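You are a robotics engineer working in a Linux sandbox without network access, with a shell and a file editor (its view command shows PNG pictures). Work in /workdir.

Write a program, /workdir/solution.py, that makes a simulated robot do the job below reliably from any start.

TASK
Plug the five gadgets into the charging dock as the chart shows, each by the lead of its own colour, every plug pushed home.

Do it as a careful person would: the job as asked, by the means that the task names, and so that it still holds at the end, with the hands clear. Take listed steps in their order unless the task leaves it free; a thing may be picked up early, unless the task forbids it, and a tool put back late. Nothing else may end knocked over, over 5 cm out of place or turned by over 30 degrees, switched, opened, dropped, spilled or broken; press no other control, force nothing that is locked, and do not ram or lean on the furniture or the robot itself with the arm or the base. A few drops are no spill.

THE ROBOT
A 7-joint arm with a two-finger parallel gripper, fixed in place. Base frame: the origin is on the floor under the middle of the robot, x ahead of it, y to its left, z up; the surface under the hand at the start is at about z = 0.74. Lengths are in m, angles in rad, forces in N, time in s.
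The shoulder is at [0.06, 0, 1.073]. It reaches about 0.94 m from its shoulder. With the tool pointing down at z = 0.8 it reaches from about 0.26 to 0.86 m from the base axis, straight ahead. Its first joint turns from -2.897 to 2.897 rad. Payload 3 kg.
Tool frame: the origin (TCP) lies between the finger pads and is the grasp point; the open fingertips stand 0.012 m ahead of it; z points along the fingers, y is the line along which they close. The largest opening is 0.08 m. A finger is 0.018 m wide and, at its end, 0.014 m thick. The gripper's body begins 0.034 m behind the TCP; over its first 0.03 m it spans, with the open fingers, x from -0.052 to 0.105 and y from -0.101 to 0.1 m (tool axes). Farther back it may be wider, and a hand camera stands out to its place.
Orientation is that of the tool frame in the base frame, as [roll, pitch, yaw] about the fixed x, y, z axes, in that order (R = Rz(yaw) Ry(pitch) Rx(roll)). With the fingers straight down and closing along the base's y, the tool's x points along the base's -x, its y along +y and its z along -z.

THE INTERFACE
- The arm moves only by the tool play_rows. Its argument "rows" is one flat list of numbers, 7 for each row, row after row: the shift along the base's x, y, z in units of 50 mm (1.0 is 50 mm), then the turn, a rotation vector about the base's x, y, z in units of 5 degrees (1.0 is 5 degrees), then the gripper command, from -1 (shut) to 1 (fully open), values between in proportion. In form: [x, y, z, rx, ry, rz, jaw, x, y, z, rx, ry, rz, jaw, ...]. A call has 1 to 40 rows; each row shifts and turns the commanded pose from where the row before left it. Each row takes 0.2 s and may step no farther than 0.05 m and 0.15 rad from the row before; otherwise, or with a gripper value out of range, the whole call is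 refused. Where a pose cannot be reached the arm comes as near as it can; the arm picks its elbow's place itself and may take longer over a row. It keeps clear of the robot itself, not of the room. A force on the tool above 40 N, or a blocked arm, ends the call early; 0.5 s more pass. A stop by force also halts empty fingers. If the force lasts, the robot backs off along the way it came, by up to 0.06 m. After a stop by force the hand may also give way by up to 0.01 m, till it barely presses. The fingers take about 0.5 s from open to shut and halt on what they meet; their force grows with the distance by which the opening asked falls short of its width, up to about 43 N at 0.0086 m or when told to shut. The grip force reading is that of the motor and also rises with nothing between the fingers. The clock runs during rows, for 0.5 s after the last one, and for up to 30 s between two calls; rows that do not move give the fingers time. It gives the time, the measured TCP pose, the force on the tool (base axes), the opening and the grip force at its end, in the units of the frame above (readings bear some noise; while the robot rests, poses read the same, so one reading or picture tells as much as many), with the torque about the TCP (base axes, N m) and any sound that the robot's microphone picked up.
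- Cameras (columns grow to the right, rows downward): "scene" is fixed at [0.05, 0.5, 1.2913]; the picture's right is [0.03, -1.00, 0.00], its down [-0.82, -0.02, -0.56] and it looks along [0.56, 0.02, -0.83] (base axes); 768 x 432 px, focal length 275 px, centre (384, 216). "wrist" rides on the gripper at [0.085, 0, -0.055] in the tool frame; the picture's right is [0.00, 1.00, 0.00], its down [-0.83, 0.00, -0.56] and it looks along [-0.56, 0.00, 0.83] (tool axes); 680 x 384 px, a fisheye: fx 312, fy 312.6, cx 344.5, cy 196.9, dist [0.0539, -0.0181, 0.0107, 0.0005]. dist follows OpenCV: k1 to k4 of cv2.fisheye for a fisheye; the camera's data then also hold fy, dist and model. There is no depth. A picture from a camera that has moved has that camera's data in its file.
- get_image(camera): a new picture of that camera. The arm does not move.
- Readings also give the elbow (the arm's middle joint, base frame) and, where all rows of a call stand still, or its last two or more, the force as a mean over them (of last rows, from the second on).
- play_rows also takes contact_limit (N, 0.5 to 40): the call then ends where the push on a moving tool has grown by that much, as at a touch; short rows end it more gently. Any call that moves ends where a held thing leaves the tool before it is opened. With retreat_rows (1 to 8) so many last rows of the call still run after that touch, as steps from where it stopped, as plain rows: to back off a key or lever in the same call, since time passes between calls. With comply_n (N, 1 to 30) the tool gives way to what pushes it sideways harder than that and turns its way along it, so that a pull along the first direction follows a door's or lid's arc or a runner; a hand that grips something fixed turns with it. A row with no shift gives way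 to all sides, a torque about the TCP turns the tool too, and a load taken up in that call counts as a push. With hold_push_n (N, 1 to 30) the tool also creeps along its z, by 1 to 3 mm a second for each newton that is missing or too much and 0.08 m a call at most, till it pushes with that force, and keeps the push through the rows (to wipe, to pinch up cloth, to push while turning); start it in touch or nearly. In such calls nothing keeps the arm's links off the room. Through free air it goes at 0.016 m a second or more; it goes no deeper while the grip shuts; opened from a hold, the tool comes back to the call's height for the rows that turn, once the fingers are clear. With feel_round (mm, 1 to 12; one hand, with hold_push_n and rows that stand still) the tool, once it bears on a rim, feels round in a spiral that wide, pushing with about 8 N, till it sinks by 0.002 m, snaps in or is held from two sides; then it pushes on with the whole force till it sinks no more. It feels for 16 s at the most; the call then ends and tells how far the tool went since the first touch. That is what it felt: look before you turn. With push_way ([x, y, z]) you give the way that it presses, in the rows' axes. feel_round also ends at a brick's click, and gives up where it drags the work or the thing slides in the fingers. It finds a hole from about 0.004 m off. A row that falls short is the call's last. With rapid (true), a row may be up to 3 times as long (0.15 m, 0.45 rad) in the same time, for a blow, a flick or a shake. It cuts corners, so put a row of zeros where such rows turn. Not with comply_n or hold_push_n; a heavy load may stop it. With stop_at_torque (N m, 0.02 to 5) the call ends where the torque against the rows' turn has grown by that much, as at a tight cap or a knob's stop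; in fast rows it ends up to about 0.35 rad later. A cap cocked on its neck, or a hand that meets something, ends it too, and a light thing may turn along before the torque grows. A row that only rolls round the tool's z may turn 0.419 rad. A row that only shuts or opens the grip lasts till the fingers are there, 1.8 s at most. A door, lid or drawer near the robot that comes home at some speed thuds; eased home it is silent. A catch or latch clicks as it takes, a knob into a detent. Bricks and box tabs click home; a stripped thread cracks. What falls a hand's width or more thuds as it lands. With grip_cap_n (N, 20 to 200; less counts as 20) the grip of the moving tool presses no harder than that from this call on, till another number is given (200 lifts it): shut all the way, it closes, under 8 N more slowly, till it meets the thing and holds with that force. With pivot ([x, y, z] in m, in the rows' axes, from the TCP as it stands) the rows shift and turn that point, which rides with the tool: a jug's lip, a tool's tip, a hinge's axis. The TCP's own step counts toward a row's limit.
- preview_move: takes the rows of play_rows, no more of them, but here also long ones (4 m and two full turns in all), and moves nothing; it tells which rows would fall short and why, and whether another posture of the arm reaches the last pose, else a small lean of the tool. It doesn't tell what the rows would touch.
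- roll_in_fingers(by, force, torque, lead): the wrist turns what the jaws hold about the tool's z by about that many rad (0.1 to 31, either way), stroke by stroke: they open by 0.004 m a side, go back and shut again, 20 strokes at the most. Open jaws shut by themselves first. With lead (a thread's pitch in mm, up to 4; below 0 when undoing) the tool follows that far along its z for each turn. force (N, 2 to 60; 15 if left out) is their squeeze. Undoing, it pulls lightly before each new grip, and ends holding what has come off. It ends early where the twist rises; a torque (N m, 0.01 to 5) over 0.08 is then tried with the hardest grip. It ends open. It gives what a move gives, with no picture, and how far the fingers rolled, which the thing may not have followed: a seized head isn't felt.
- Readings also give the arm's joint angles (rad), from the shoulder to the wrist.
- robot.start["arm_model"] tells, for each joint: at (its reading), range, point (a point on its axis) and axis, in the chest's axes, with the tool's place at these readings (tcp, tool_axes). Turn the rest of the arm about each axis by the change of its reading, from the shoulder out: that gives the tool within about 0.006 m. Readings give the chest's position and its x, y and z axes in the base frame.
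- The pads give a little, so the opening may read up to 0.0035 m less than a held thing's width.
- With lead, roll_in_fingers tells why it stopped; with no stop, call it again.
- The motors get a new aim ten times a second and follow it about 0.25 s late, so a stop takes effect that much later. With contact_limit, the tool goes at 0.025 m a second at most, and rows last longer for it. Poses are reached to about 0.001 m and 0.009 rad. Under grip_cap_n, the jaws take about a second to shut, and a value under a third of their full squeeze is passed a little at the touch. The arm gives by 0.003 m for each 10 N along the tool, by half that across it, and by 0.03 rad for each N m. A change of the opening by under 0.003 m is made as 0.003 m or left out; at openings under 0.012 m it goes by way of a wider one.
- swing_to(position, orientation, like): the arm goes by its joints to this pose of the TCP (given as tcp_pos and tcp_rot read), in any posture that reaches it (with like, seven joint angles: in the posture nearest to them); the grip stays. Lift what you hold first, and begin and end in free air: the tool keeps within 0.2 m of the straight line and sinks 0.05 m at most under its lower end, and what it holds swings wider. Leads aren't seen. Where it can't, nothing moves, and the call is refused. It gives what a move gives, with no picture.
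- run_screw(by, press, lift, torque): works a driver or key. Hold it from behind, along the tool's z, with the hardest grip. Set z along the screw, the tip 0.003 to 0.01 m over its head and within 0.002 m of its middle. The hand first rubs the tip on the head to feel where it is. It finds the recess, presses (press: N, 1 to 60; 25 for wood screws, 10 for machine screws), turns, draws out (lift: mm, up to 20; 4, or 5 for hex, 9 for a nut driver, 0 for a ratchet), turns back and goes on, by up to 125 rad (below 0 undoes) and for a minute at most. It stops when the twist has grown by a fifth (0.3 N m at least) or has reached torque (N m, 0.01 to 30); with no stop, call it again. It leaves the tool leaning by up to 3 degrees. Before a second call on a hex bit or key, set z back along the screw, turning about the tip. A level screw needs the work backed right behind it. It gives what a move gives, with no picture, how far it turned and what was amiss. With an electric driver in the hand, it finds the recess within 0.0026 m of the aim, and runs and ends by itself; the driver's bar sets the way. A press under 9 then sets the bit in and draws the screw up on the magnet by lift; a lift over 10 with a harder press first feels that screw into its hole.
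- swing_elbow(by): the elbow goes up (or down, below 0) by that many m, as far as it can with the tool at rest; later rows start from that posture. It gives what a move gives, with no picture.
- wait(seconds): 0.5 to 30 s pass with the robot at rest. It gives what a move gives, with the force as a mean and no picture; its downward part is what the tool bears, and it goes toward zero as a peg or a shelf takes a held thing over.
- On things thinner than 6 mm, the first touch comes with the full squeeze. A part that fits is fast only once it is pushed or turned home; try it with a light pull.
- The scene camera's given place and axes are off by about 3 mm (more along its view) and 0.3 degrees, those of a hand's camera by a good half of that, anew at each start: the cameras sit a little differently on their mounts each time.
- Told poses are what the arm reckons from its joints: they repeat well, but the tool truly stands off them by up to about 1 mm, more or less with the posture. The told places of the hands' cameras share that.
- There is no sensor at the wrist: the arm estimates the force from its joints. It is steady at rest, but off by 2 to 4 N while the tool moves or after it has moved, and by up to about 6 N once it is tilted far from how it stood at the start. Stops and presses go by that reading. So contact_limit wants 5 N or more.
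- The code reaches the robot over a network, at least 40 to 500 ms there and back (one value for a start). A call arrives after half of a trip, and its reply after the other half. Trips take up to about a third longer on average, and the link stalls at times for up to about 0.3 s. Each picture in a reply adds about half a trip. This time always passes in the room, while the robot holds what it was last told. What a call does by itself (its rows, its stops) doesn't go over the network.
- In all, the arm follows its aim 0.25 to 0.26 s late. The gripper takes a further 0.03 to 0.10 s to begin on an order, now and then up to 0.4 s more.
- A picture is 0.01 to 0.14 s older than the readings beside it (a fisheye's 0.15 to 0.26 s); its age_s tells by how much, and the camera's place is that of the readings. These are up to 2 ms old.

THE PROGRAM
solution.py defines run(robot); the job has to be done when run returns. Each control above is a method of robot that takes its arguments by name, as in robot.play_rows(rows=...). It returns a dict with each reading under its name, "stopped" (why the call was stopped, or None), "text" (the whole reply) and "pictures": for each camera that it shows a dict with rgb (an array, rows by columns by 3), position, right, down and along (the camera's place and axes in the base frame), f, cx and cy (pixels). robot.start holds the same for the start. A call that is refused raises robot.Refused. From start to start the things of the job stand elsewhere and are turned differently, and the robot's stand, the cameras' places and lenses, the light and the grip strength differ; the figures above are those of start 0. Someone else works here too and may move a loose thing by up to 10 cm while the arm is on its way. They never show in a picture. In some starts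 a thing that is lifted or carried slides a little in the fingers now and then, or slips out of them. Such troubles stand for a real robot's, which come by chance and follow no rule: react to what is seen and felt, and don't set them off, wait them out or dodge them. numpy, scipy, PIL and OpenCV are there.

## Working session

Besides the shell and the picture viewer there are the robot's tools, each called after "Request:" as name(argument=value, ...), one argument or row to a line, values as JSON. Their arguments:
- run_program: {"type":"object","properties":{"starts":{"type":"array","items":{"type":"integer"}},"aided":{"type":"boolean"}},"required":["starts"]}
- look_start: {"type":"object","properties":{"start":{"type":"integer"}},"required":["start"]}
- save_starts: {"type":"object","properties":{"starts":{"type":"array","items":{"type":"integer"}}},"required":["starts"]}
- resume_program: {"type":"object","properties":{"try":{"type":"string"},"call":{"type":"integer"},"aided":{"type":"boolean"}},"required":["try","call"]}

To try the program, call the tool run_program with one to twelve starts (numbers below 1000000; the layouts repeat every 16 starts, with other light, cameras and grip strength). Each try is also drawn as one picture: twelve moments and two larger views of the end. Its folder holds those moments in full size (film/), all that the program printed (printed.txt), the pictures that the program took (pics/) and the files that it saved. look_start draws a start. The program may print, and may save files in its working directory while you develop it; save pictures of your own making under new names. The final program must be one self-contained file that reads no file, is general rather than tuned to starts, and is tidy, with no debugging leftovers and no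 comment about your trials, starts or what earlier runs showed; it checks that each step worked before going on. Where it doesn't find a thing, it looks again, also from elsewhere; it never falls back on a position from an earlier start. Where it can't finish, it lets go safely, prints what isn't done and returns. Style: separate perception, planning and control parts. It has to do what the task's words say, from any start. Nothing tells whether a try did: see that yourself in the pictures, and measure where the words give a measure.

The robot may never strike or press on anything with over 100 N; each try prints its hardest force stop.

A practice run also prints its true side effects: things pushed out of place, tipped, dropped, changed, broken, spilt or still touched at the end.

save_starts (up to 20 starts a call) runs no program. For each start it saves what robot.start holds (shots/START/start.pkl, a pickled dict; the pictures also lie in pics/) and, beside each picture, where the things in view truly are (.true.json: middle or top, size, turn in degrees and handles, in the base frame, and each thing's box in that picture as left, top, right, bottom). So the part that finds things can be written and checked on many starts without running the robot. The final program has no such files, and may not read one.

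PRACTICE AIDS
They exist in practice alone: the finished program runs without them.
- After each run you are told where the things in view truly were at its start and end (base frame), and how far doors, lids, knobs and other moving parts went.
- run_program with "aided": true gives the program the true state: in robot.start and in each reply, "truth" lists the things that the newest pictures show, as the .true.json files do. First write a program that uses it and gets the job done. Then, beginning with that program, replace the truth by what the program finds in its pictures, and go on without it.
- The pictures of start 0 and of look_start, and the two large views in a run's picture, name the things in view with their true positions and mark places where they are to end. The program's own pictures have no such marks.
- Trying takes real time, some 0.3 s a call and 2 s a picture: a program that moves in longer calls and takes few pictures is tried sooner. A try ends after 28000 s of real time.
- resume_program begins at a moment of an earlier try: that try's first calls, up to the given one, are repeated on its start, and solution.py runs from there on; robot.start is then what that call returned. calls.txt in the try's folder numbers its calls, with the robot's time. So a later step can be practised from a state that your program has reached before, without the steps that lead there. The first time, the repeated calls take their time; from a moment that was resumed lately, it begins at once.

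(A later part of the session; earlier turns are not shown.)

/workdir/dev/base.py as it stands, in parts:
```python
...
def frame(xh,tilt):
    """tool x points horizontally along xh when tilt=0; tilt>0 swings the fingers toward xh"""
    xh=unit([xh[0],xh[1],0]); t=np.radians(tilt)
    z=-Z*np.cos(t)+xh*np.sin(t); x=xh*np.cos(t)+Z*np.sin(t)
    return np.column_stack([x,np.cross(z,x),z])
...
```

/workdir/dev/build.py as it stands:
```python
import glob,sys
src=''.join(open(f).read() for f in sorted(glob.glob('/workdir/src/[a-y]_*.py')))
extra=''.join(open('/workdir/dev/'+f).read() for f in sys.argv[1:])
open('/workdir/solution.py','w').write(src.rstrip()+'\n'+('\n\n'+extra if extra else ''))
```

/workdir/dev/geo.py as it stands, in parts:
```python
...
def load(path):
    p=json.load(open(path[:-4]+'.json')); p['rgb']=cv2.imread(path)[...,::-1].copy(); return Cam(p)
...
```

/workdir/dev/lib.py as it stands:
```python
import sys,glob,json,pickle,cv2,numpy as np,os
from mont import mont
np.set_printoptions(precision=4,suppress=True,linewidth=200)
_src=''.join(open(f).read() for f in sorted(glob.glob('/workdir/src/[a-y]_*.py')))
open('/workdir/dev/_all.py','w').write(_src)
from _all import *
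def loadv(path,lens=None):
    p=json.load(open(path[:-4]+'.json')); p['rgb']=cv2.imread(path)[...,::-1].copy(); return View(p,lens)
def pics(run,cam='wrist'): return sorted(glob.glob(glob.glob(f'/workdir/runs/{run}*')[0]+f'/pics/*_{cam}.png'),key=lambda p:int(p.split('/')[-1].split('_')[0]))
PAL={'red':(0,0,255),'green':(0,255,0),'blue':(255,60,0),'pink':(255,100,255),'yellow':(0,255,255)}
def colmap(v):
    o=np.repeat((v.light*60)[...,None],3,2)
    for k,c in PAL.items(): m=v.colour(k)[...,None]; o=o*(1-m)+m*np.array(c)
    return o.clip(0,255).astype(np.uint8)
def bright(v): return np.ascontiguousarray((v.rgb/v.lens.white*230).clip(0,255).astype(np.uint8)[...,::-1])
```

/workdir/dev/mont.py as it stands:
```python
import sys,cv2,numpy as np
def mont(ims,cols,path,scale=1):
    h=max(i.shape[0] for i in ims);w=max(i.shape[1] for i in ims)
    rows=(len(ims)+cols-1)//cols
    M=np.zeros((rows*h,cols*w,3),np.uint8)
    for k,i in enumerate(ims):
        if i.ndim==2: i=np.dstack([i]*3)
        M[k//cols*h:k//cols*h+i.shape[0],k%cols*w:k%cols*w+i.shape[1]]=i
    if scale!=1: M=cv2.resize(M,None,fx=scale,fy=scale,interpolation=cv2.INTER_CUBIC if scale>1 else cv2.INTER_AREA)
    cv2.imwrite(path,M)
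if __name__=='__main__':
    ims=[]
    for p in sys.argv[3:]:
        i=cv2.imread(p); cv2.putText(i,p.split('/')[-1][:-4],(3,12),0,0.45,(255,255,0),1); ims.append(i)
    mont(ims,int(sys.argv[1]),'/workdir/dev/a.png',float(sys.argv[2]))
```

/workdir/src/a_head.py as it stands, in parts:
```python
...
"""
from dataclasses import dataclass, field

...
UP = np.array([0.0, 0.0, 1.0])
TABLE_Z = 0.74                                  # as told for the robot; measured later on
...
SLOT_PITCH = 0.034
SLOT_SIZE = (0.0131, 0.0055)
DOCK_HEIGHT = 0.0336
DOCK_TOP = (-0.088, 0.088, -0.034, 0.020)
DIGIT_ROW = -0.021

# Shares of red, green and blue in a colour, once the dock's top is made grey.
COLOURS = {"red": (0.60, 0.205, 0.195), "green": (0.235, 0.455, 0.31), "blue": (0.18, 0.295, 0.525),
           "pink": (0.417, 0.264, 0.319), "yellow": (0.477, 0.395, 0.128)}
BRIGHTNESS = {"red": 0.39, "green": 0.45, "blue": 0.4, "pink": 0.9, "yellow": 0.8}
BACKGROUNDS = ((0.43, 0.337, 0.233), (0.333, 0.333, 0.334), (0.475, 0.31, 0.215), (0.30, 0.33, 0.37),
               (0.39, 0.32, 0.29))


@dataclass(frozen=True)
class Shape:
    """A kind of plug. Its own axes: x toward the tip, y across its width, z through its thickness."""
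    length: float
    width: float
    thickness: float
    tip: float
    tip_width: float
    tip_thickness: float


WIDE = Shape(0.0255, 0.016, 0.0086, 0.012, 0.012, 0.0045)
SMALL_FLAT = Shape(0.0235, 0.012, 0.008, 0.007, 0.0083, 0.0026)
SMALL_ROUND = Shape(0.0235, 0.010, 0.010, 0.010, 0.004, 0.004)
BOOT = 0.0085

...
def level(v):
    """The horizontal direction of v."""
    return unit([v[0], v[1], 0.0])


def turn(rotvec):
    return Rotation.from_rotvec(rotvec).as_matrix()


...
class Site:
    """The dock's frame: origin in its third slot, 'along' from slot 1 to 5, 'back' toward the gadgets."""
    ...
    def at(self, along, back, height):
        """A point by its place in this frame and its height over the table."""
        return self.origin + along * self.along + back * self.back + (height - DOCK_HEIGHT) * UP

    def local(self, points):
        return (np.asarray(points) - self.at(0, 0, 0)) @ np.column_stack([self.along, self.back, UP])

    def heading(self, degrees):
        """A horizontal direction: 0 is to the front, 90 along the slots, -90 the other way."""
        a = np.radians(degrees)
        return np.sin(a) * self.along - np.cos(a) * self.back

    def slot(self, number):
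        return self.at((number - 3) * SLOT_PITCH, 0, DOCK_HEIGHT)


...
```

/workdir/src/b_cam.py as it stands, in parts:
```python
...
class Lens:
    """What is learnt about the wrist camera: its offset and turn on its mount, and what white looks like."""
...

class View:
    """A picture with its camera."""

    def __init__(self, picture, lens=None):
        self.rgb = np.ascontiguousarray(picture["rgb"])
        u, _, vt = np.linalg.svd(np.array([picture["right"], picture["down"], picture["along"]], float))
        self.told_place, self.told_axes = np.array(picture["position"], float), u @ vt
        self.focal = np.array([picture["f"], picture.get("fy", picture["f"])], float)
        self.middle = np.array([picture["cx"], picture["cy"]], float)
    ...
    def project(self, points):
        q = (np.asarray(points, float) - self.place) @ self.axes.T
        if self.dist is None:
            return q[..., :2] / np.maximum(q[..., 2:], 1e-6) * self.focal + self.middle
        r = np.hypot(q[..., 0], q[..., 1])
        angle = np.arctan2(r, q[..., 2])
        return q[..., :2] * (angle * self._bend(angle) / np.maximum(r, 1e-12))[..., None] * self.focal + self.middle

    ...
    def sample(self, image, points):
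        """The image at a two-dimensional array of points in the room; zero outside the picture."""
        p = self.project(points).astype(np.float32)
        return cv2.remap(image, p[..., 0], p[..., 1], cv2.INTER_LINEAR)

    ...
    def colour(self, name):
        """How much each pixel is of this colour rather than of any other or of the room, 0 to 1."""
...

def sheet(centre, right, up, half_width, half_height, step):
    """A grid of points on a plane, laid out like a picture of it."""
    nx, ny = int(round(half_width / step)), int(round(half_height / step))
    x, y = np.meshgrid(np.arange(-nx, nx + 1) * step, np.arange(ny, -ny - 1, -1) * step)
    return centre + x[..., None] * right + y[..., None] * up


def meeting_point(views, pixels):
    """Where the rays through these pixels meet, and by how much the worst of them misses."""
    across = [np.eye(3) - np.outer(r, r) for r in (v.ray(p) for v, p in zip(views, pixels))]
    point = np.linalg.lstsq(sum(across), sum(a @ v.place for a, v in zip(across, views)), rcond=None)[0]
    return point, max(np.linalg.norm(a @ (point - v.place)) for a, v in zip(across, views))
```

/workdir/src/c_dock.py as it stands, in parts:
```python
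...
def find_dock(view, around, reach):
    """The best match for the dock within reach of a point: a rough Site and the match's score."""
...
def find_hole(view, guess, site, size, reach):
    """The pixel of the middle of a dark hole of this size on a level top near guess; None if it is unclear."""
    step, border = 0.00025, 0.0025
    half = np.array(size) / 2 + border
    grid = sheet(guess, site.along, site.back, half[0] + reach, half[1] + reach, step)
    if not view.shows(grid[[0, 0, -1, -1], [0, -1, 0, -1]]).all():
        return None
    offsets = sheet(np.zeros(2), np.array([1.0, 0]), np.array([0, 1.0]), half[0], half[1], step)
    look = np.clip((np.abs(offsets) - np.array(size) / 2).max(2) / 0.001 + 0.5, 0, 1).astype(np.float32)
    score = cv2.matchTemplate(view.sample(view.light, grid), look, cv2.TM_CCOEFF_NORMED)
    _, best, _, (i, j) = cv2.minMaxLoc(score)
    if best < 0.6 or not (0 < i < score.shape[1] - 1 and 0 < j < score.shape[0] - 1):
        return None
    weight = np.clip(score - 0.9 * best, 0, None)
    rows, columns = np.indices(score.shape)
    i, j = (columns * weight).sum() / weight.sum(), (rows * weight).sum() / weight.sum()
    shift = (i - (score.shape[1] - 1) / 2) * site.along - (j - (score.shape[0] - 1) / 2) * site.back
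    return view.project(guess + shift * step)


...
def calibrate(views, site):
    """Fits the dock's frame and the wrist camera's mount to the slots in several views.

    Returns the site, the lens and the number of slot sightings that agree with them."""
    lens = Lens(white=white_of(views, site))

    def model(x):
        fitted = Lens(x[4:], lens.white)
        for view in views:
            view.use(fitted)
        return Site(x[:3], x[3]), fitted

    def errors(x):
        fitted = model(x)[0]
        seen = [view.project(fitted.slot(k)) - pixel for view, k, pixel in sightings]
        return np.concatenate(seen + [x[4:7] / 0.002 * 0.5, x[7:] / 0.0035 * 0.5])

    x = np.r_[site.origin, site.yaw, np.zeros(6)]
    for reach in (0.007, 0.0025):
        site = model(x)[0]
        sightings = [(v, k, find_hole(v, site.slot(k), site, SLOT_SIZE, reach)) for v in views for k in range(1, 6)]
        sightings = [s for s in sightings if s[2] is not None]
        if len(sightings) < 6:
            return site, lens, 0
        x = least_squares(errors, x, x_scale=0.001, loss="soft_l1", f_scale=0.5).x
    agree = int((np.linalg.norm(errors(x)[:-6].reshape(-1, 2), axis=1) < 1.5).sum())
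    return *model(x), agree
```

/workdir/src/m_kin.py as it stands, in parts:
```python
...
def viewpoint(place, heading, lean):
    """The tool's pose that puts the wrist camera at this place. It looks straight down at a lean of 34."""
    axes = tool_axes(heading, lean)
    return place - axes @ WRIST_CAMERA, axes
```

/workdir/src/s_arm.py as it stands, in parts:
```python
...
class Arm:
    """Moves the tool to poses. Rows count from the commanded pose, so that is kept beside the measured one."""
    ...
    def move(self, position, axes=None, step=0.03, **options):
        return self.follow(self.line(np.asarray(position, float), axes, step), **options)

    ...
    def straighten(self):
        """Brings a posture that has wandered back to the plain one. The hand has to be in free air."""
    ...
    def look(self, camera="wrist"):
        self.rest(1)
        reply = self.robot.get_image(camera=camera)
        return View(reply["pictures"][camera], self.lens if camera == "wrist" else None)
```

```bash
cd /workdir; cat > src/d_gadgets.py <<'E'
def find_socket(views, site, colour):
    """The socket in the top of the gadget of this colour, or None."""
    step, back = 0.001, 0.078
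    best = (0.0, None)
    for height in np.arange(0.06, 0.15, 0.0015):
        grid = sheet(site.at(0, back, height), site.along, site.back, 0.2, 0.016, step)
        scores = []
        for view in views:
            paint, light = view.sample(view.colour(colour), grid), view.sample(view.light, grid)
            rim_paint, rim_light = ((135 * cv2.blur(a, (15, 9)) - 55 * cv2.blur(a, (11, 5))) / 80 for a in (paint, light))
            scores.append(rim_paint ** 2 * np.clip(1 - cv2.blur(light, (5, 3)) / (rim_light + 0.01), 0, 1))
        score = np.sqrt(np.clip(scores, 0, None)).mean(0)
        score[:7], score[-7:] = 0, 0
        if score.max() > best[0]:
            best = (score.max(), grid[np.unravel_index(score.argmax(), score.shape)])
    if best[0] < 0.3:
        return None
    found = []
    for shape in (SMALL_FLAT, SMALL_ROUND):
        seen = [(view, *hole) for view in views if (hole := find_hole(view, best[1], site, shape.hole, 0.003))]
        if len(seen) >= 2:
            place, miss = meeting_point([s[0] for s in seen], [s[1] for s in seen])
            if miss < 0.0015:
                found.append((sum(s[2] for s in seen), Socket(place, shape)))
    return max(found, key=lambda f: f[0])[1] if found else None


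E
python3 - <<'E'
s=open('src/a_head.py').read()
s=s.replace('''    tip_thickness: float

''','''    tip_thickness: float

    @property
    def hole(self):
        return self.tip_width + 0.001, self.tip_thickness + 0.001

''',1)
s=s.replace("SLOT_SIZE = (0.0131, 0.0055)\n","")
s=s.replace('''@dataclass
class Plug:''','''@dataclass
class Socket:
    """The middle of a hole's mouth, and the plug that it takes."""
    place: np.ndarray
    shape: Shape


@dataclass
class Plug:''')
open('src/a_head.py','w').write(s)
s=open('src/c_dock.py').read()
s=s.replace('''"""The pixel of the middle of a dark hole of this size on a level top near guess; None if it is unclear."""''','''"""A dark hole of this size in a level top near guess: its middle's pixel and a score. None if unclear."""''')
s=s.replace("return view.project(guess + shift * step)","return view.project(guess + shift * step), best")
s=s.replace('''        sightings = [(v, k, find_hole(v, site.slot(k), site, SLOT_SIZE, reach)) for v in views for k in range(1, 6)]
        sightings = [s for s in sightings if s[2] is not None]
''','''        sightings = [(view, k, hole[0]) for view in views for k in range(1, 6)
                     if (hole := find_hole(view, site.slot(k), site, WIDE.hole, reach))]
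''')
open('src/c_dock.py','w').write(s)
E
cd dev; cat > t1.py <<'E'
from lib import *
import time
for r in sys.argv[1:]:
    P=pics(r); o,y,m,w=pickle.load(open(glob.glob(f'../runs/{r}')[0]+'/cal.pkl','rb')); site=Site(o,y); lens=Lens(m,w)
    vs=[loadv(p,lens) for p in P[1:6]]
    t=time.time()
    for c in COLOURS:
        s=find_socket(vs,site,c)
        print(r,c,None if s is None else (np.round(site.local(s.place)*1000,1),round(s.place[2],4),s.shape is SMALL_ROUND))
    print(time.time()-t)
E
python3 t1.py 021_start0 021_start4 021_start5 021_start13; python3 --version
```

```text
021_start0 red (array([-156.2,   78.8,  112.8]), np.float64(0.8509), True)
021_start0 green (array([-78.2,  79. ,  92.7]), np.float64(0.8308), False)
021_start0 blue (array([ -0.2,  79. , 107.6]), np.float64(0.8457), False)
021_start0 pink (array([ 78. ,  79. , 105.6]), np.float64(0.8437), False)
021_start0 yellow (array([155.9,  79. , 119.8]), np.float64(0.8578), False)
4.706951141357422
021_start4 red (array([-156.2,   78.9,  112.8]), np.float64(0.852), True)
021_start4 green (array([-78.2,  79. ,  92.7]), np.float64(0.8319), False)
021_start4 blue (array([ -0.2,  79. , 107.7]), np.float64(0.8469), False)
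021_start4 pink (array([ 77.8,  79. , 105.6]), np.float64(0.8448), False)
021_start4 yellow (array([155.8,  78.9, 119.8]), np.float64(0.8591), False)
4.411144018173218
021_start5 red (array([-156.1,   79.2,  112.8]), np.float64(0.852), True)
021_start5 green (array([-78. ,  79.1,  92.6]), np.float64(0.8318), False)
021_start5 blue (array([  0.,  79., 108.]), np.float64(0.8472), False)
021_start5 pink (array([ 77.9,  78.9, 105.8]), np.float64(0.8451), False)
021_start5 yellow (array([155.8,  79. , 119.6]), np.float64(0.8588), False)
4.25407075881958
021_start13 red (array([-156. ,   78.7,  113.2]), np.float64(0.8522), True)
021_start13 green (array([-77.9,  78.9,  92.9]), np.float64(0.8319), False)
021_start13 blue (array([  0.1,  78.9, 107.7]), np.float64(0.8468), False)
021_start13 pink (array([ 78.1,  79. , 105.3]), np.float64(0.8444), False)
021_start13 yellow (array([156.2,  79. , 119.4]), np.float64(0.8584), False)
4.295504808425903
Python 3.13.15
```

```bash
cd /workdir; cat > src/f_plugs.py <<'E'
def prism(back, front, width, thickness, radius):
    """Points that span a bar along x whose long edges are rounded."""
    angles = np.radians([0, 45, 90])
    corner = np.column_stack([width / 2 - radius * (1 - np.cos(angles)), thickness / 2 - radius * (1 - np.sin(angles))])
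    return np.array([[x, sy * y, sz * z] for x in (back, front) for y, z in corner for sy in (-1, 1) for sz in (-1, 1)])


@functools.cache
def plug_parts(shape):
    """The body, the boot with the start of the cord, and the metal tip, in the plug's axes."""
    end = shape.length / 2
    return (prism(-end, end, shape.width, shape.thickness, shape.rounding),
            prism(-end - BOOT, -end, 0.0056, 0.0056, 0.0028),
            prism(end, end + shape.tip, shape.tip_width, shape.tip_thickness, min(shape.rounding, shape.tip_thickness / 2)))


def outline_distance(pixels, corners):
    """How far pixels lie outside the convex outline of these corners; negative inside."""
    hull = corners[cv2.convexHull(corners.astype(np.float32), returnPoints=False)[:, 0]]
    edges = np.roll(hull, -1, 0) - hull
    normals = np.column_stack([edges[:, 1], -edges[:, 0]]) / (np.linalg.norm(edges, axis=1, keepdims=True) + 1e-9)
    return (pixels @ normals.T - (normals * hull).sum(1)).max(1)


class Patch:
    """The colour around a plug in one view, to be compared with the model of that plug."""

    def __init__(self, view, colour, plug, margin):
        self.view = view
        parts = np.vstack(plug_parts(plug.shape)) @ plug.axes.T + plug.centre
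        corners = view.project(parts)
        self.scale = view.focal[0] / np.linalg.norm(plug.centre - view.place)
        pad, stride = margin * self.scale, max(1, int(self.scale / 1400))
        low = np.maximum(corners.min(0) - pad, 0).astype(int)
        high = np.minimum(corners.max(0) + pad, view.rgb.shape[1::-1]).astype(int)
        pixels = np.mgrid[low[0]:max(high[0], low[0]):stride, low[1]:max(high[1], low[1]):stride].reshape(2, -1).T
        self.pixels = pixels[outline_distance(pixels, corners) < pad]
        at = (self.pixels[:, 1], self.pixels[:, 0])
        self.seen = view.colour(colour)[at]
        self.weight = np.where(view.hidden_by_others(colour)[at], 0.15, 1.0)

    def model(self, plug):
        body, boot, tip = (np.clip(0.5 - outline_distance(self.pixels, self.view.project(part @ plug.axes.T + plug.centre)) / 2.5, 0, 1)
                           for part in plug_parts(plug.shape))
        tip_in_front = (self.view.place - plug.centre) @ plug.axis > plug.shape.length / 2
        return np.maximum(body, boot) * (1 - tip * tip_in_front)

    def errors(self, plug):
        return (self.model(plug) - self.seen) * self.weight

    def misfit(self, plug):
        """The share of the plug's outline that is coloured wrongly."""
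        model = self.model(plug)
        return float((self.errors(plug) ** 2).sum() / ((model * self.weight).sum() + 1e-6)) if model.sum() > 20 else 9.0


def fit_plug(views, colour, guess, spread, margin=0.005, extra=None):
    """Fits a plug's pose to its colour in these views.

    spread tells how far it may be from the guess: along and about the guess's own axes, in m and rad.
    extra gives further weighted errors for a pose."""
    patches = [Patch(view, colour, guess, margin) for view in views]
    spread = np.array(spread)

    def pose(x):
        step = x * spread
        return Plug(guess.shape, guess.centre + guess.axes @ step[:3], guess.axes @ turn(step[3:]))

    def errors(x):
        plug = pose(x - 1)
        return np.concatenate([0.5 * patch.errors(plug) for patch in patches] + [x - 1, extra(plug) if extra else []])

    plug = pose(least_squares(errors, np.ones(6), diff_step=0.01, max_nfev=15, ftol=1e-3).x - 1)
    plug.misfit = float(np.mean([patch.misfit(plug) for patch in patches])) if patches else 9.0
    return plug


def lying(shape, place, heading, table, on_edge=False):
    """A plug that lies on the table under place."""
    x = level(heading)
    side = np.cross(UP, x)
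    axes = np.column_stack([x, UP, -side] if on_edge else [x, side, UP])
    return Plug(shape, np.array([place[0], place[1], table + (shape.width if on_edge else shape.thickness) / 2]), axes)


def thick_spots(view, site, colour, ignore):
    """Where this colour is thicker than a cord, as if on the table: the middle and the direction of each spot."""
    step = 0.0005
    grid = sheet(site.at(0, -0.07, 0.005), site.along, site.back, 0.48, 0.2, step)
    paint = (view.sample(view.colour(colour) * ~ignore, grid) > 0.5).astype(np.uint8)
    thick = cv2.morphologyEx(paint, cv2.MORPH_OPEN, cv2.getStructuringElement(cv2.MORPH_ELLIPSE, (13, 13)))
    count, labels, stats, _ = cv2.connectedComponentsWithStats(thick)
    spots = []
    for k in range(1, count):
        if 70e-6 < stats[k, cv2.CC_STAT_AREA] * step ** 2 < 1500e-6:
            points = grid[labels == k]
            spots.append((points.mean(0), np.linalg.eigh(np.cov(points.T))[1][:, 2]))
    return spots


def find_plugs(views, bench, colour, shapes):
    """The loose plugs of this colour and of these shapes: the best fit for each shape that is seen."""
    site, fits = bench.site, []
    spots = [(view, *spot) for view in views for spot in thick_spots(view, site, colour, view.covered_by(bench.coloured_things()))]
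    spots.sort(key=lambda s: np.linalg.norm(s[0].place - s[1]))
    for k, (view, place, direction) in enumerate(spots):
        if any(np.linalg.norm(place - earlier[1]) < 0.012 for earlier in spots[:k]):
            continue
        poses = [lying(shape, place, sign * direction, site.table, on_edge) for shape in shapes for sign in (1, -1)
                 for on_edge in ([False] if shape is SMALL_ROUND else [False, True])]
        fitted = [fit_plug([view], colour, pose, (0.004, 0.002, 0.002, 0.05, 0.1, 0.1), 0.007) for pose in poses]
        fits.append(min(fitted, key=lambda plug: plug.misfit))
    best = {}
    for plug in sorted(fits, key=lambda plug: -plug.misfit):
        if plug.misfit < 0.5:
            best[plug.shape] = plug
    return best


E
python3 - <<'E'
s=open('src/a_head.py').read()
s=s.replace("from dataclasses import","import functools\nimport itertools\nfrom dataclasses import")
s=s.replace('''    tip_thickness: float

''','''    tip_thickness: float
    rounding: float

''',1)
s=s.replace("0.012, 0.012, 0.0045)","0.012, 0.012, 0.0045, 0.0012)").replace("0.0083, 0.0026)","0.0083, 0.0026, 0.0012)").replace("0.004, 0.004)","0.004, 0.004, 0.005)")
s+='''@dataclass
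class Bench:
    """What is known of the fixed things: the dock, the gadgets' sockets, and the plugs that are home."""
    site: Site
    sockets: dict = field(default_factory=dict)
    seated: list = field(default_factory=list)

    def _around(self, place, along, back, low, high):
        d, n, h = self.site.local(place)
        return np.array([[d - along, n - back, low], [d + along, n + back, h + high]])

    def gadget_boxes(self):
        """Boxes are a low and a high corner in the dock's frame."""
        return [self._around(s.place, 0.036, 0.017, 0.0, 0.0) for s in self.sockets.values()]

    def seated_boxes(self):
        return [self._around(s.place, s.shape.width / 2, s.shape.thickness / 2, self.site.local(s.place)[2], s.shape.length + BOOT)
                for s in self.seated]

    def boxes(self):
        return [DOCK_BOX, DOCK_PLATE, RACK_BOX, CHART_BOX] + self.gadget_boxes() + self.seated_boxes()

    def coloured_things(self):
        """The corners of the things that bear the leads' colours but are no loose plugs."""
        return [np.array([self.site.at(*corner) for corner in itertools.product(*(box + [[-0.003], [0.003]]).T)])
                for box in self.gadget_boxes() + self.seated_boxes()]


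'''
s=s.replace('''DIGIT_ROW = -0.021
''','''DIGIT_ROW = -0.021

# Room taken by the fixed things, as a low and a high corner in the dock's frame, from the table up.
DOCK_BOX = np.array([[-0.089, -0.035, 0.0], [0.115, 0.021, 0.034]])
DOCK_PLATE = np.array([[-0.097, -0.043, 0.0], [0.115, 0.056, 0.009]])
RACK_BOX = np.array([[-0.205, 0.052, 0.0], [0.205, 0.106, 0.042]])
CHART_BOX = np.array([[-0.3, 0.15, 0.0], [0.3, 0.4, 0.3]])
''')
open('src/a_head.py','w').write(s)
s=open('src/b_cam.py').read()
s=s.replace('''

def sheet(''','''
    def hidden_by_others(self, name):
        """Pixels where a lead of another colour may lie over this one."""
        if ("others", name) not in self.maps:
            others = np.max([self.colour(other) for other in COLOURS if other != name], 0) > 0.7
            solid = cv2.morphologyEx(others.astype(np.uint8), cv2.MORPH_OPEN, np.ones((3, 3), np.uint8))
            self.maps["others", name] = cv2.dilate(solid, np.ones((3, 3), np.uint8)) > 0
        return self.maps["others", name]

    def covered_by(self, things):
        """The pixels of these convex things, each given by its corners."""
        mask = np.zeros(self.rgb.shape[:2], np.uint8)
        for corners in things:
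            points = np.vstack([corners, (corners[:, None] + corners[None]).reshape(-1, 3) / 2])
            cv2.fillConvexPoly(mask, cv2.convexHull(np.round(self.project(points)).astype(np.int32)), 1)
        return mask > 0


def sheet(''',1)
open('src/b_cam.py','w').write(s)
E
cd dev; cat >> lib.py <<'E'
def draw(im,v,plug,col=(255,255,255),k=1):
    for part in plug_parts(plug.shape):
        h=cv2.convexHull((v.project(part@plug.axes.T+plug.centre)*k*16+(k-1)*8).astype(np.int32)); cv2.polylines(im,[h],True,col,1,cv2.LINE_AA,4)
def crop(v,plug,size=0.07,out=220,im=None,plugs=None):
    c=v.project(plug.centre); s=size/2*v.focal[0]/np.linalg.norm(plug.centre-v.place); k=out/2/s
    M=np.array([[k,0,out/2-k*c[0]],[0,k,out/2-k*c[1]]]); o=cv2.warpAffine(bright(v) if im is None else im,M,(out,out),flags=cv2.INTER_CUBIC)
    for pl in ([plug] if plugs is None else plugs):
      for part in plug_parts(pl.shape):
        h=cv2.convexHull(((v.project(part@pl.axes.T+pl.centre)*k+M[:,2])*16).astype(np.int32)); cv2.polylines(o,[h],True,(255,255,255),1,cv2.LINE_AA,4)
    return o
def name(s): return 'W' if s==WIDE else 'r' if s==SMALL_ROUND else 's'
E
cat > t2.py <<'E'
from lib import *
import time
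ims=[]
for r in sys.argv[1:]:
    P=pics(r); o,y,m,w=pickle.load(open(glob.glob(f'../runs/{r}')[0]+'/cal.pkl','rb')); site=Site(o,y); lens=Lens(m,w)
    vs=[loadv(p,lens) for p in P[1:6]]
    b=Bench(site,{c:find_socket(vs,site,c) for c in COLOURS})
    vs=[loadv(p,lens) for p in P[6:8]]
    T={t['name']:t for t in json.load(open(f'../shots/{int(r.split("start")[1])%16}/pics/000_scene.true.json'))['things']}
    for c in COLOURS:
        t=time.time(); f=find_plugs(vs,b,c,[WIDE,b.sockets[c].shape]); t=time.time()-t
        for s,p in f.items():
            tr=T[('wide ' if s==WIDE else 'small ')+c+' plug']
            mid=p.centre+p.axis*(s.tip-BOOT)/2
            print(r,c,name(s),'mis %.2f'%p.misfit,'err',np.round((mid-tr['centre'])*1000,1),'z-up %.2f'%p.axes[2,2],'t %.1f'%t)
            ims.append(crop(min(vs,key=lambda v:np.linalg.norm(v.place-p.centre)),p,out=160))
mont(ims,10,'a.png')
E
python3 t2.py 021_start0 021_start4 021_start5 021_start13
```

```text
021_start0 red W mis 0.09 err [-2.3 -2.1  1.2] z-up 0.01 t 1.3
021_start0 red r mis 0.08 err [-2.6  0.1 -2.1] z-up 1.00 t 1.3
021_start0 green s mis 0.08 err [-1.8 -1.3 -0.1] z-up -0.02 t 1.7
021_start0 green W mis 0.07 err [-1.2 -0.3 -2.4] z-up 1.00 t 1.7
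021_start0 blue s mis 0.08 err [-33.9 -28.   -1.7] z-up 1.00 t 1.7
021_start0 pink W mis 0.07 err [-1.  -0.2 -1.2] z-up 1.00 t 1.5
021_start0 yellow W mis 0.08 err [-0.7 -1.5 -1.3] z-up 1.00 t 3.1
021_start0 yellow s mis 0.09 err [-0.4 -1.4 -1.7] z-up 1.00 t 3.1
021_start4 red r mis 0.11 err [-0.8 -0.9 -0.8] z-up 1.00 t 1.4
021_start4 red W mis 0.09 err [-0.5 -0.8 -1.1] z-up 1.00 t 1.4
021_start4 green s mis 0.08 err [ 0.  -1.5 -1.1] z-up 1.00 t 1.6
021_start4 green W mis 0.06 err [ 0.2 -1.5 -0.8] z-up 1.00 t 1.6
021_start4 blue s mis 0.10 err [-0.5 -0.9 -1.4] z-up 1.00 t 1.5
021_start4 blue W mis 0.07 err [-0.8 -0.5 -1. ] z-up 1.00 t 1.5
021_start4 pink s mis 0.09 err [-1.5  0.  -0.8] z-up 1.00 t 1.6
021_start4 pink W mis 0.08 err [-0.8 -0.8 -0.5] z-up 1.00 t 1.6
021_start4 yellow W mis 0.09 err [ 0.1 -0.9 -0.4] z-up 1.00 t 2.7
021_start4 yellow s mis 0.11 err [-0.2 -1.5 -0.5] z-up 1.00 t 2.7
021_start5 red W mis 0.15 err [-2.3  0.2 -1.7] z-up 1.00 t 1.6
021_start5 red r mis 0.14 err [-3.1  0.9 -1.3] z-up 1.00 t 1.6
021_start5 green s mis 0.10 err [ 0.8 -2.   1.1] z-up -0.02 t 1.6
021_start5 green W mis 0.09 err [ 0.   0.1 -1.3] z-up 1.00 t 1.6
021_start5 blue s mis 0.10 err [-1.6 -0.8  1. ] z-up 0.02 t 1.4
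021_start5 blue W mis 0.08 err [-1.5 -0.3 -2.5] z-up 1.00 t 1.4
021_start5 pink s mis 0.08 err [-1.5  0.5 -0.6] z-up 1.00 t 1.4
021_start5 pink W mis 0.07 err [-1.2 -0.1 -0.4] z-up 1.00 t 1.4
021_start5 yellow s mis 0.49 err [-183.6  360.1    0.6] z-up 0.03 t 3.6
021_start5 yellow W mis 0.08 err [24.4 31.3  2.6] z-up 0.00 t 3.6
021_start13 red r mis 0.14 err [-1.7  1.  -1.4] z-up 1.00 t 1.7
021_start13 red W mis 0.12 err [-1.8  1.6 -1.7] z-up 1.00 t 1.7
021_start13 green s mis 0.08 err [-0.8  0.5 -1.1] z-up 1.00 t 1.3
021_start13 green W mis 0.06 err [-0.5  0.2 -0.8] z-up 1.00 t 1.3
021_start13 blue W mis 0.10 err [-1.2  1.3 -1.5] z-up 1.00 t 1.3
021_start13 blue s mis 0.10 err [-0.3  0.6 -1.4] z-up 1.00 t 1.3
021_start13 pink s mis 0.08 err [-1.3  1.  -0.8] z-up 1.00 t 1.4
021_start13 pink W mis 0.07 err [-0.9  0.7 -0.5] z-up 1.00 t 1.4
021_start13 yellow W mis 0.12 err [ 0.  -0.2 -1.6] z-up 1.00 t 4.3
021_start13 yellow s mis 0.13 err [ 0.3  0.3 -0.7] z-up 1.00 t 4.3
```

View /workdir/dev/a.png

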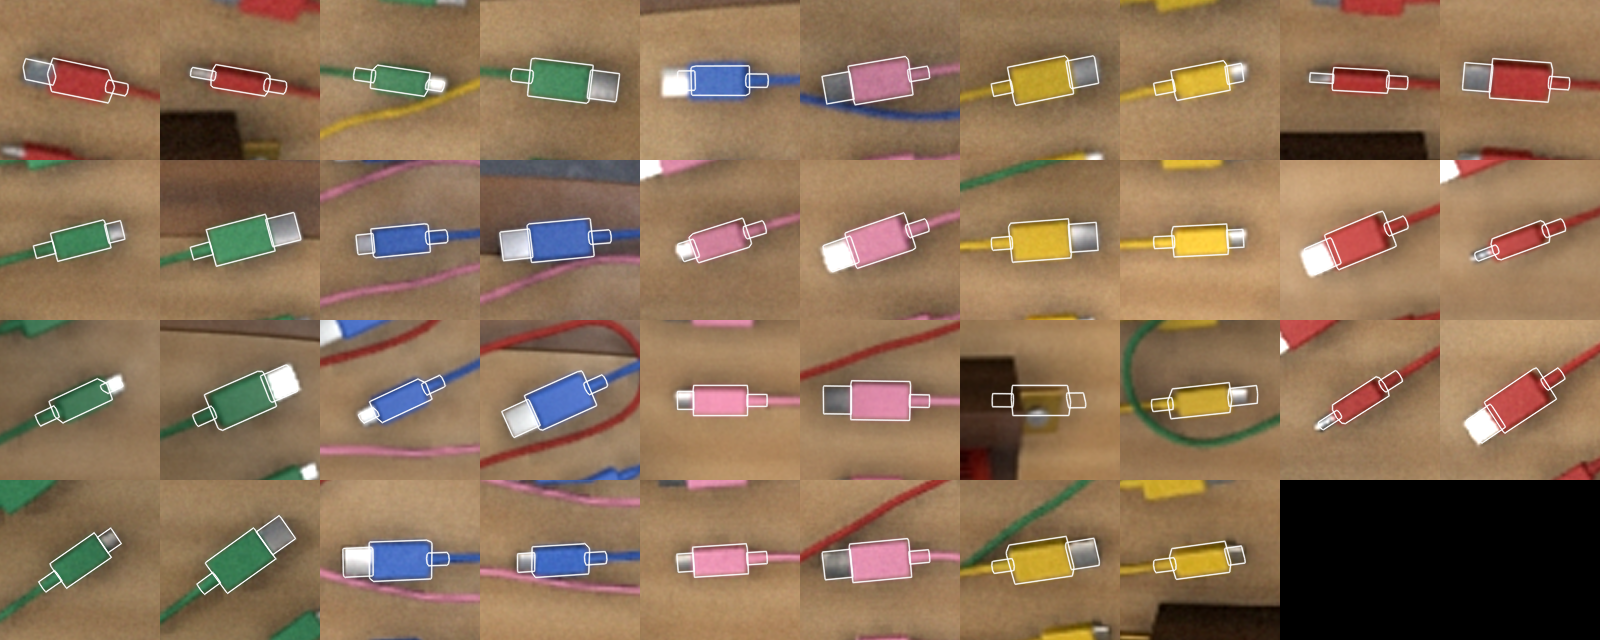

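```bash
cd /workdir/dev; cat > t3.py <<'E'
from lib import *
ims=[]
for r,cs in [('021_start0',['blue','pink','red']),('021_start5',['yellow','blue'])]:
    P=pics(r); o,y,m,w=pickle.load(open(glob.glob(f'../runs/{r}')[0]+'/cal.pkl','rb')); site=Site(o,y); lens=Lens(m,w)
    vs=[loadv(p,lens) for p in P[6:8]]
    T={t['name']:t for t in json.load(open(f'../shots/{int(r.split("start")[1])%16}/pics/000_scene.true.json'))['things']}
    for c in cs:
      for k in ('wide ','small '):
        p=lying(WIDE,T[k+c+' plug']['centre'],site.along,site.table)
        v=min(vs,key=lambda v:np.linalg.norm(v.place-p.centre))
        g=lambda a:np.repeat((a*255).astype(np.uint8)[...,None],3,2)
        ims+=[crop(v,p,out=200,plugs=[]),crop(v,p,out=200,plugs=[],im=g(v.colour(c))),crop(v,p,out=200,plugs=[],im=g(v.hidden_by_others(c)*1.0))]
mont(ims,6,'a.png')
E
python3 t3.py
```

```text
(no output)
```

View /workdir/dev/a.png

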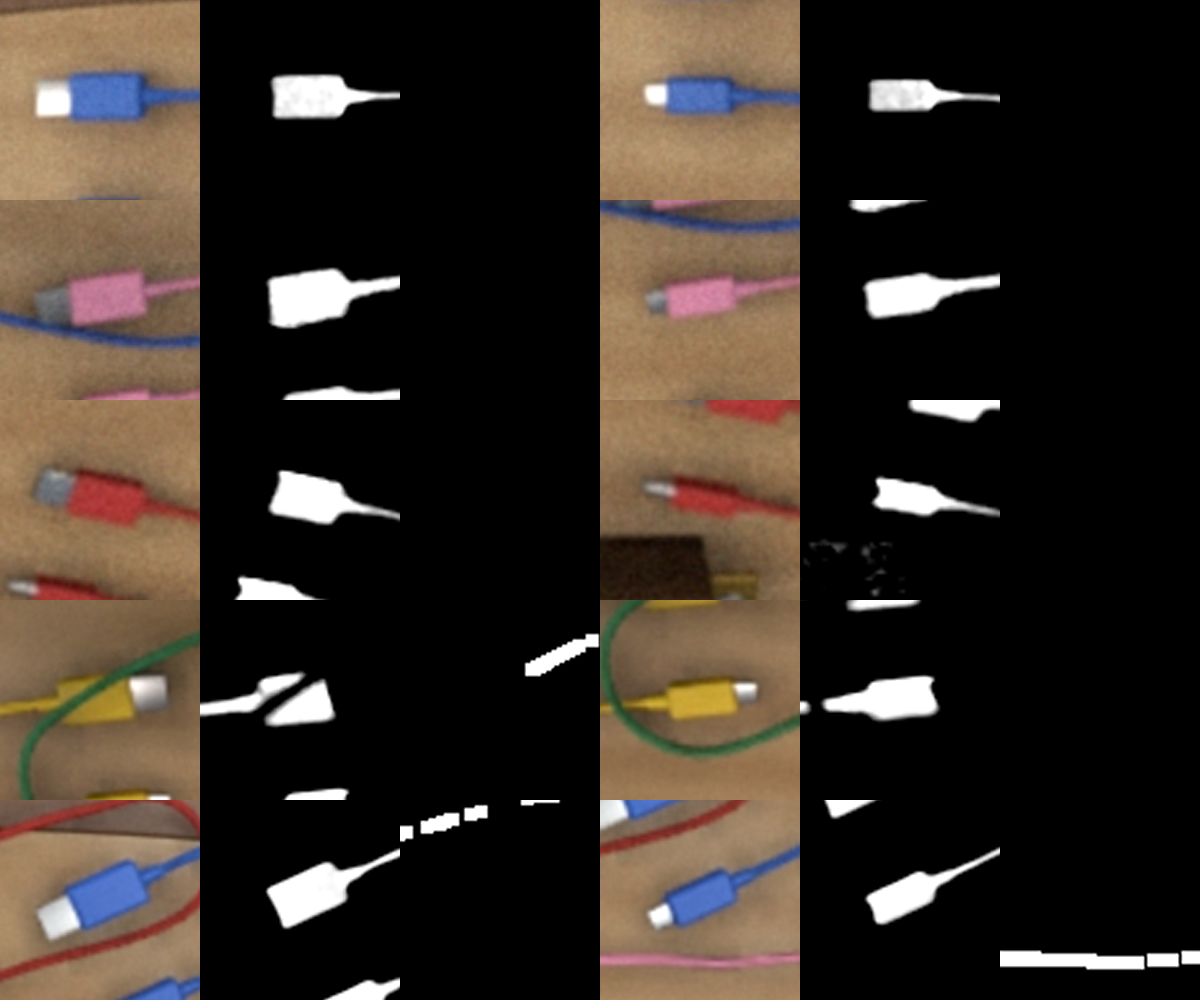

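```bash
cd /workdir; python3 - <<'E'
s=open('src/b_cam.py').read()
i=s.index("    def hidden_by_others"); j=s.index("    def covered_by")
s=s[:i]+'''    def cover(self, name):
        """The share of each pixel that things of this colour cover: edges are unmixed from what lies either side."""
        if ("cover", name) not in self.maps:
            image, rough = self.rgb.astype(np.float32), self.colour(name)
            body = (rough > 0.5).astype(np.uint8)
            core, near = cv2.erode(body, disc(3)), cv2.dilate(body, disc(5))
            inner = local_mean(image, cv2.erode(body, disc(5)) + 0.02 * core + 0.0005 * body)
            outer = local_mean(image, 1.0 - near)
            ii, oo, io, pi, po = ((a * b).sum(2) for a, b in ((inner, inner), (outer, outer), (inner, outer), (image, inner), (image, outer)))
            own, other = np.maximum(pi * oo - po * io, 0), np.maximum(po * ii - pi * io, 0)
            share = own / (own + other + 1e-3)
            self.maps["cover", name] = np.where(cv2.erode(body, disc(5)), 1, share * near).astype(np.float32)
        return self.maps["cover", name]

'''+s[j:]
s=s.replace('''class View:''','''def disc(size):
    return cv2.getStructuringElement(cv2.MORPH_ELLIPSE, (size, size))


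def local_mean(image, weight):
    """For each pixel, the weighted mean colour of its nearer surroundings."""
    stack = np.dstack([image * weight[..., None], weight]).astype(np.float32)
    blurred = cv2.GaussianBlur(stack, (0, 0), 1.5) + 0.02 * cv2.GaussianBlur(stack, (0, 0), 4)
    return blurred[..., :3] / (blurred[..., 3:] + 1e-9)


class View:''')
open('src/b_cam.py','w').write(s)
s=open('src/f_plugs.py').read()
s=s.replace('''        self.seen = view.colour(colour)[at]
        self.weight = np.where(view.hidden_by_others(colour)[at], 0.15, 1.0)
''','''        self.seen = view.cover(colour)[at]
        body = (view.cover(colour) > 0.4).astype(np.uint8)
        gaps = cv2.morphologyEx(body, cv2.MORPH_CLOSE, disc(int(0.003 * self.scale) * 2 + 1)) > body
        self.weight = np.where(gaps[at], 0.3, 1.0)
''')
i=s.index("    paint = (view.sample("); j=s.index("    count, labels")
s=s[:i]+'''    paint = (view.sample(view.cover(colour) * ~ignore, grid) > 0.4).astype(np.uint8)
    thick = cv2.morphologyEx(cv2.morphologyEx(paint, cv2.MORPH_CLOSE, disc(11)), cv2.MORPH_OPEN, disc(15))
'''+s[j:]
i=s.index("        fitted = [fit_plug")
s=s[:i]+'''        fits.append([fit_plug([view], colour, pose, (0.004, 0.002, 0.001, 0.05, 0.07, 0.1), 0.007) for pose in poses])
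    choices = [[(None, None)] + [(k, plug) for k, spot in enumerate(fits) for plug in spot if plug.shape is shape] for shape in shapes]
    distinct = (c for c in itertools.product(*choices) if len({k for k, plug in c if plug}) == sum(bool(plug) for _, plug in c))
    best = min(distinct, key=lambda c: sum(plug.misfit if plug else WORST_MISFIT for _, plug in c))
    return {plug.shape: plug for _, plug in best if plug}


'''
s=s.replace("def prism(","WORST_MISFIT = 0.3\n\n\ndef prism(")
open('src/f_plugs.py','w').write(s)
E
cd dev; sed -i 's/im=g(v.colour(c)))/im=g(v.cover(c)))/; s/,crop(v,p,out=200,plugs=\[\],im=g(v.hidden_by_others(c)\*1.0))//; s/ims,6/ims,8/' t3.py; python3 t3.py; cp a.png b.png;  python3 t2.py 021_start0 021_start4 021_start5 021_start13; python3 -c "
import cv2,numpy as np
cv2.imwrite('a.png',np.vstack([cv2.imread('b.png'),cv2.imread('a.png')]))"
```

```text
021_start0 red W mis 0.06 err [-1.2 -0.8 -1.7] z-up 1.00 t 2.0
021_start0 red r mis 0.11 err [-2.7 -0.1 -1.9] z-up 1.00 t 2.0
021_start0 green W mis 0.06 err [-1.3 -0.2 -1.7] z-up 1.00 t 1.7
021_start0 green s mis 0.08 err [-1.3 -0.8 -1.9] z-up 1.00 t 1.7
021_start0 blue W mis 0.06 err [-2.1  0.2 -1.7] z-up 1.00 t 1.7
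021_start0 blue s mis 0.08 err [-2.5 -0.  -2. ] z-up 1.00 t 1.7
021_start0 pink W mis 0.08 err [-0.8  0.  -1.5] z-up 1.00 t 1.9
021_start0 pink s mis 0.10 err [-2.1 -0.4 -1.8] z-up 1.00 t 1.9
021_start0 yellow W mis 0.07 err [-1.  -1.2 -1.6] z-up 1.00 t 4.3
021_start0 yellow s mis 0.09 err [-0.8 -1.1 -1.8] z-up 1.00 t 4.3
021_start4 red W mis 0.05 err [-0.5 -1.3 -0.5] z-up 1.00 t 1.6
021_start4 red r mis 0.13 err [-0.9 -1.1 -0.8] z-up 1.00 t 1.6
021_start4 green W mis 0.05 err [ 0.2 -1.5 -0.5] z-up 1.00 t 2.0
021_start4 green s mis 0.07 err [ 0.  -1.5 -0.8] z-up 1.00 t 2.0
021_start4 blue W mis 0.05 err [-0.5 -0.8 -0.5] z-up 1.00 t 1.8
021_start4 blue s mis 0.07 err [-0.4 -1.  -0.8] z-up 1.00 t 1.8
021_start4 pink W mis 0.06 err [-0.2 -1.1 -0.5] z-up 1.00 t 3.4
021_start4 pink s mis 0.07 err [-0.9 -0.2 -0.8] z-up 1.00 t 3.4
021_start4 yellow W mis 0.07 err [-0.2 -0.7 -0.4] z-up 1.00 t 3.2
021_start4 yellow s mis 0.11 err [-0.5 -1.2 -0.7] z-up 1.00 t 3.2
021_start5 red W mis 0.06 err [-1.8  0.  -0.5] z-up 1.00 t 2.7
021_start5 red r mis 0.09 err [-2.5  0.7 -0.7] z-up 1.00 t 2.7
021_start5 green W mis 0.05 err [-0.3  0.1 -0.6] z-up 1.00 t 2.4
021_start5 green s mis 0.07 err [-0.1 -0.8 -0.8] z-up 1.00 t 2.4
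021_start5 blue W mis 0.05 err [-1.3 -0.5 -1.5] z-up 1.00 t 1.7
021_start5 blue s mis 0.07 err [-1.4 -0.2 -0.8] z-up 1.00 t 1.7
021_start5 pink W mis 0.06 err [-1.1 -0.1 -0.5] z-up 1.00 t 2.3
021_start5 pink s mis 0.08 err [-1.4  0.6 -0.7] z-up 1.00 t 2.3
021_start5 yellow W mis 0.16 err [-0.1  0.1 -0.6] z-up 1.00 t 3.6
021_start5 yellow s mis 0.11 err [-0.4 -0.8 -0.7] z-up 1.00 t 3.6
021_start13 red W mis 0.06 err [-1.1  1.4 -0.7] z-up 1.00 t 2.8
021_start13 red r mis 0.09 err [-1.1  0.7 -0.9] z-up 1.00 t 2.8
021_start13 green W mis 0.06 err [-0.6  0.2 -0.7] z-up 1.00 t 1.8
021_start13 green s mis 0.07 err [-0.9  0.4 -1. ] z-up 1.00 t 1.8
021_start13 blue W mis 0.05 err [-1.2  0.9 -0.7] z-up 1.00 t 2.2
021_start13 blue s mis 0.06 err [-0.5  0.4 -1. ] z-up 1.00 t 2.2
021_start13 pink W mis 0.06 err [-0.8  0.7 -0.7] z-up 1.00 t 2.4
021_start13 pink s mis 0.08 err [-1.2  0.9 -0.9] z-up 1.00 t 2.4
021_start13 yellow W mis 0.12 err [-0.2 -0.1 -1.7] z-up 1.00 t 5.1
021_start13 yellow s mis 0.12 err [ 0.1  0.3 -0.9] z-up 1.00 t 5.1
```

View /workdir/dev/a.png

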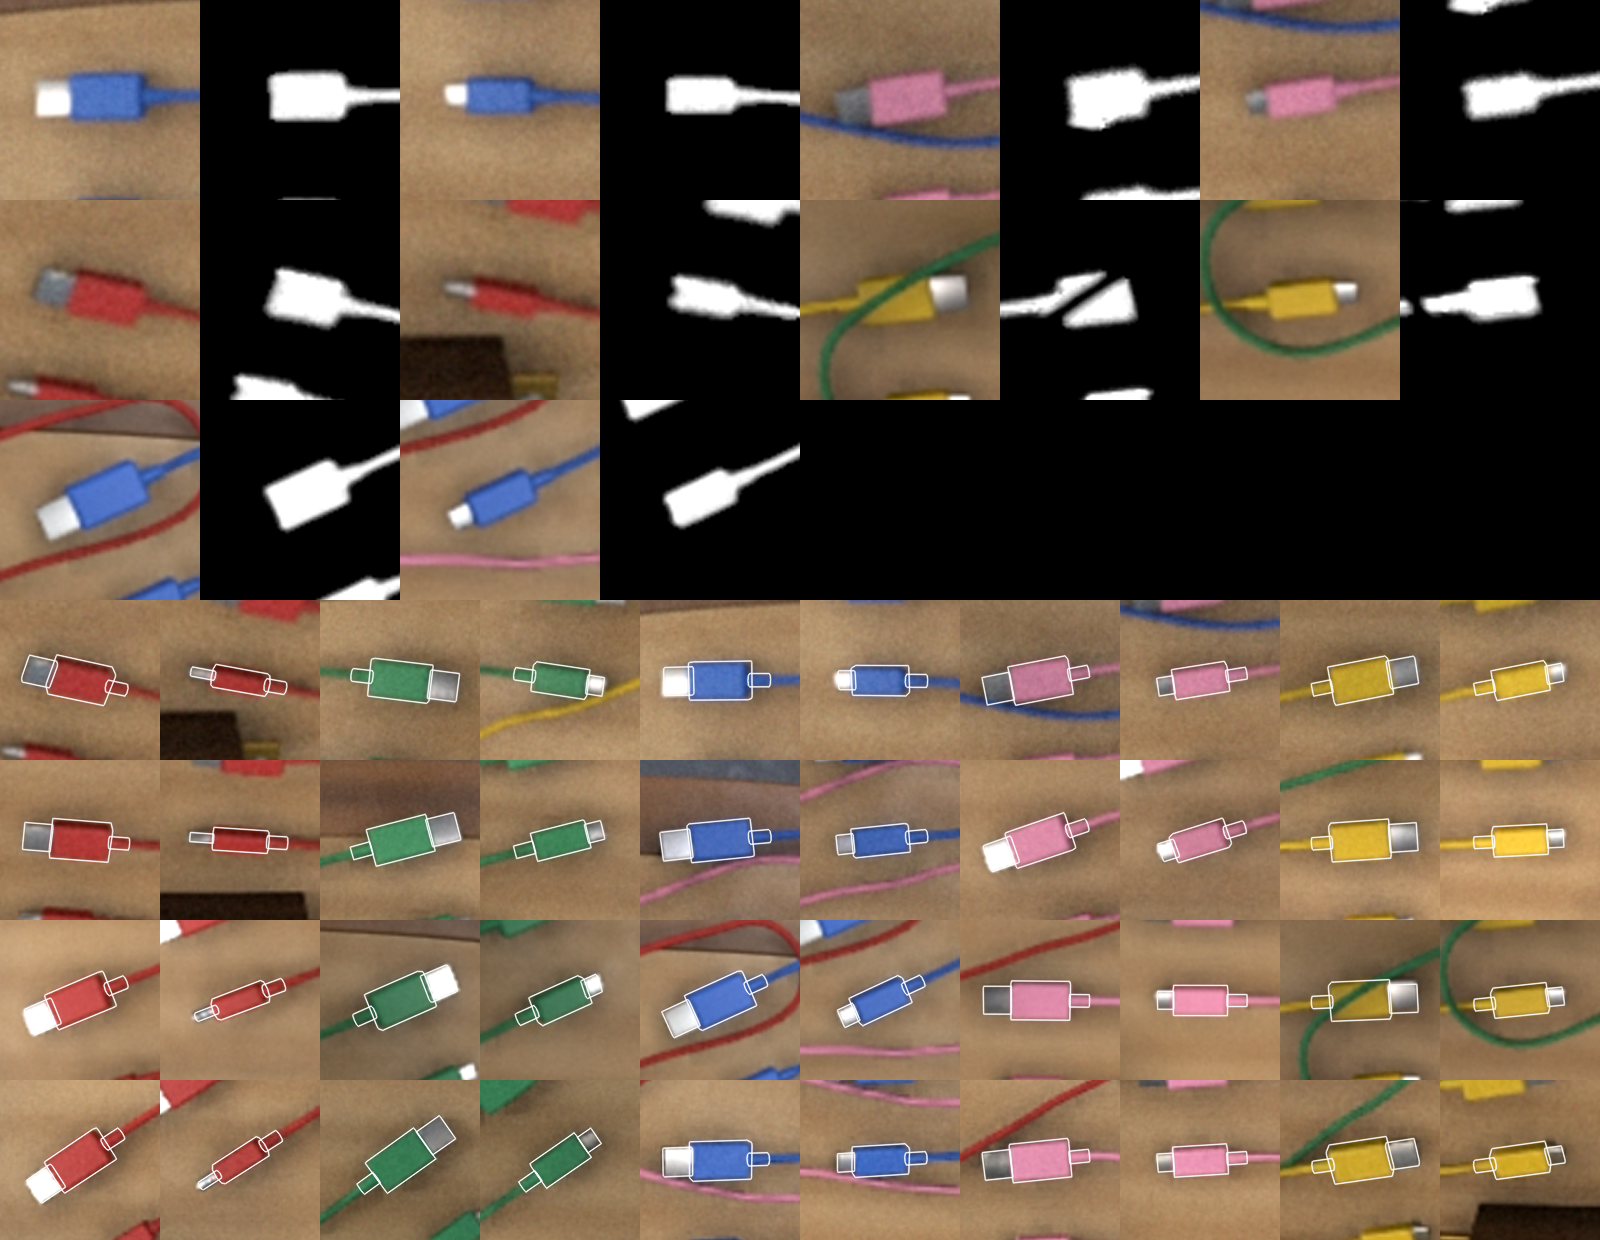

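```bash
cd /workdir; python3 - <<'E'
s=open('src/c_dock.py').read()
s=s.replace("return np.concatenate(seen + [x[4:7] / 0.002 * 0.5, x[7:] / 0.0035 * 0.5])","return np.concatenate(seen + [[(fitted.table - TABLE_Z) / 0.0008], x[4:7] / 0.004, x[7:] / 0.007])")
s=s.replace("errors(x)[:-6]","errors(x)[:-7]")
open('src/c_dock.py','w').write(s)
E
cd dev; cat > x1.py <<'E'
import pickle,time
def run(robot):
    np.set_printoptions(precision=4,suppress=True,linewidth=200)
    a=Arm(robot)
    c=[find_dock(View(p),(0.45,0.25),0.45) for p in robot.start['pictures'].values()]
    site=max(c,key=lambda x:x[1])[0]
    def go(dd,nn,h,hd,lean):
        p,R=viewpoint(site.at(dd,nn,h),site.heading(hd),lean)
        ok=a.move(p,R); v=a.look()
        if not ok: print('short',dd,nn,hd,lean,a.text)
        return v
    a.move([a.aim[0],a.aim[1],max(a.aim[2],1.02)])
    p,R=viewpoint(site.at(0,-0.12,0.32),site.heading(0),0); a.move([p[0],p[1],a.aim[2]],R); a.straighten()
    vs=[go(0,-0.11,0.29,0,0)]
    site,s=find_dock(vs[0],site.origin,0.1)
    vs+=[go(-0.15,-0.03,0.27,-65,0),go(-0.03,-0.03,0.24,0,0),go(0.17,0.0,0.29,85,0),go(0.0,-0.07,0.26,0,-28)]
    site,a.lens,ag=calibrate(vs,site); print(site.origin,a.lens.mount,ag)
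    go(0.13,-0.17,0.28,0,15); go(-0.15,-0.17,0.28,0,15)
    pickle.dump((site.origin,site.yaw,a.lens.mount,a.lens.white),open('cal.pkl','wb'))
E
python3 build.py x1.py
```

```text
(no output)
```

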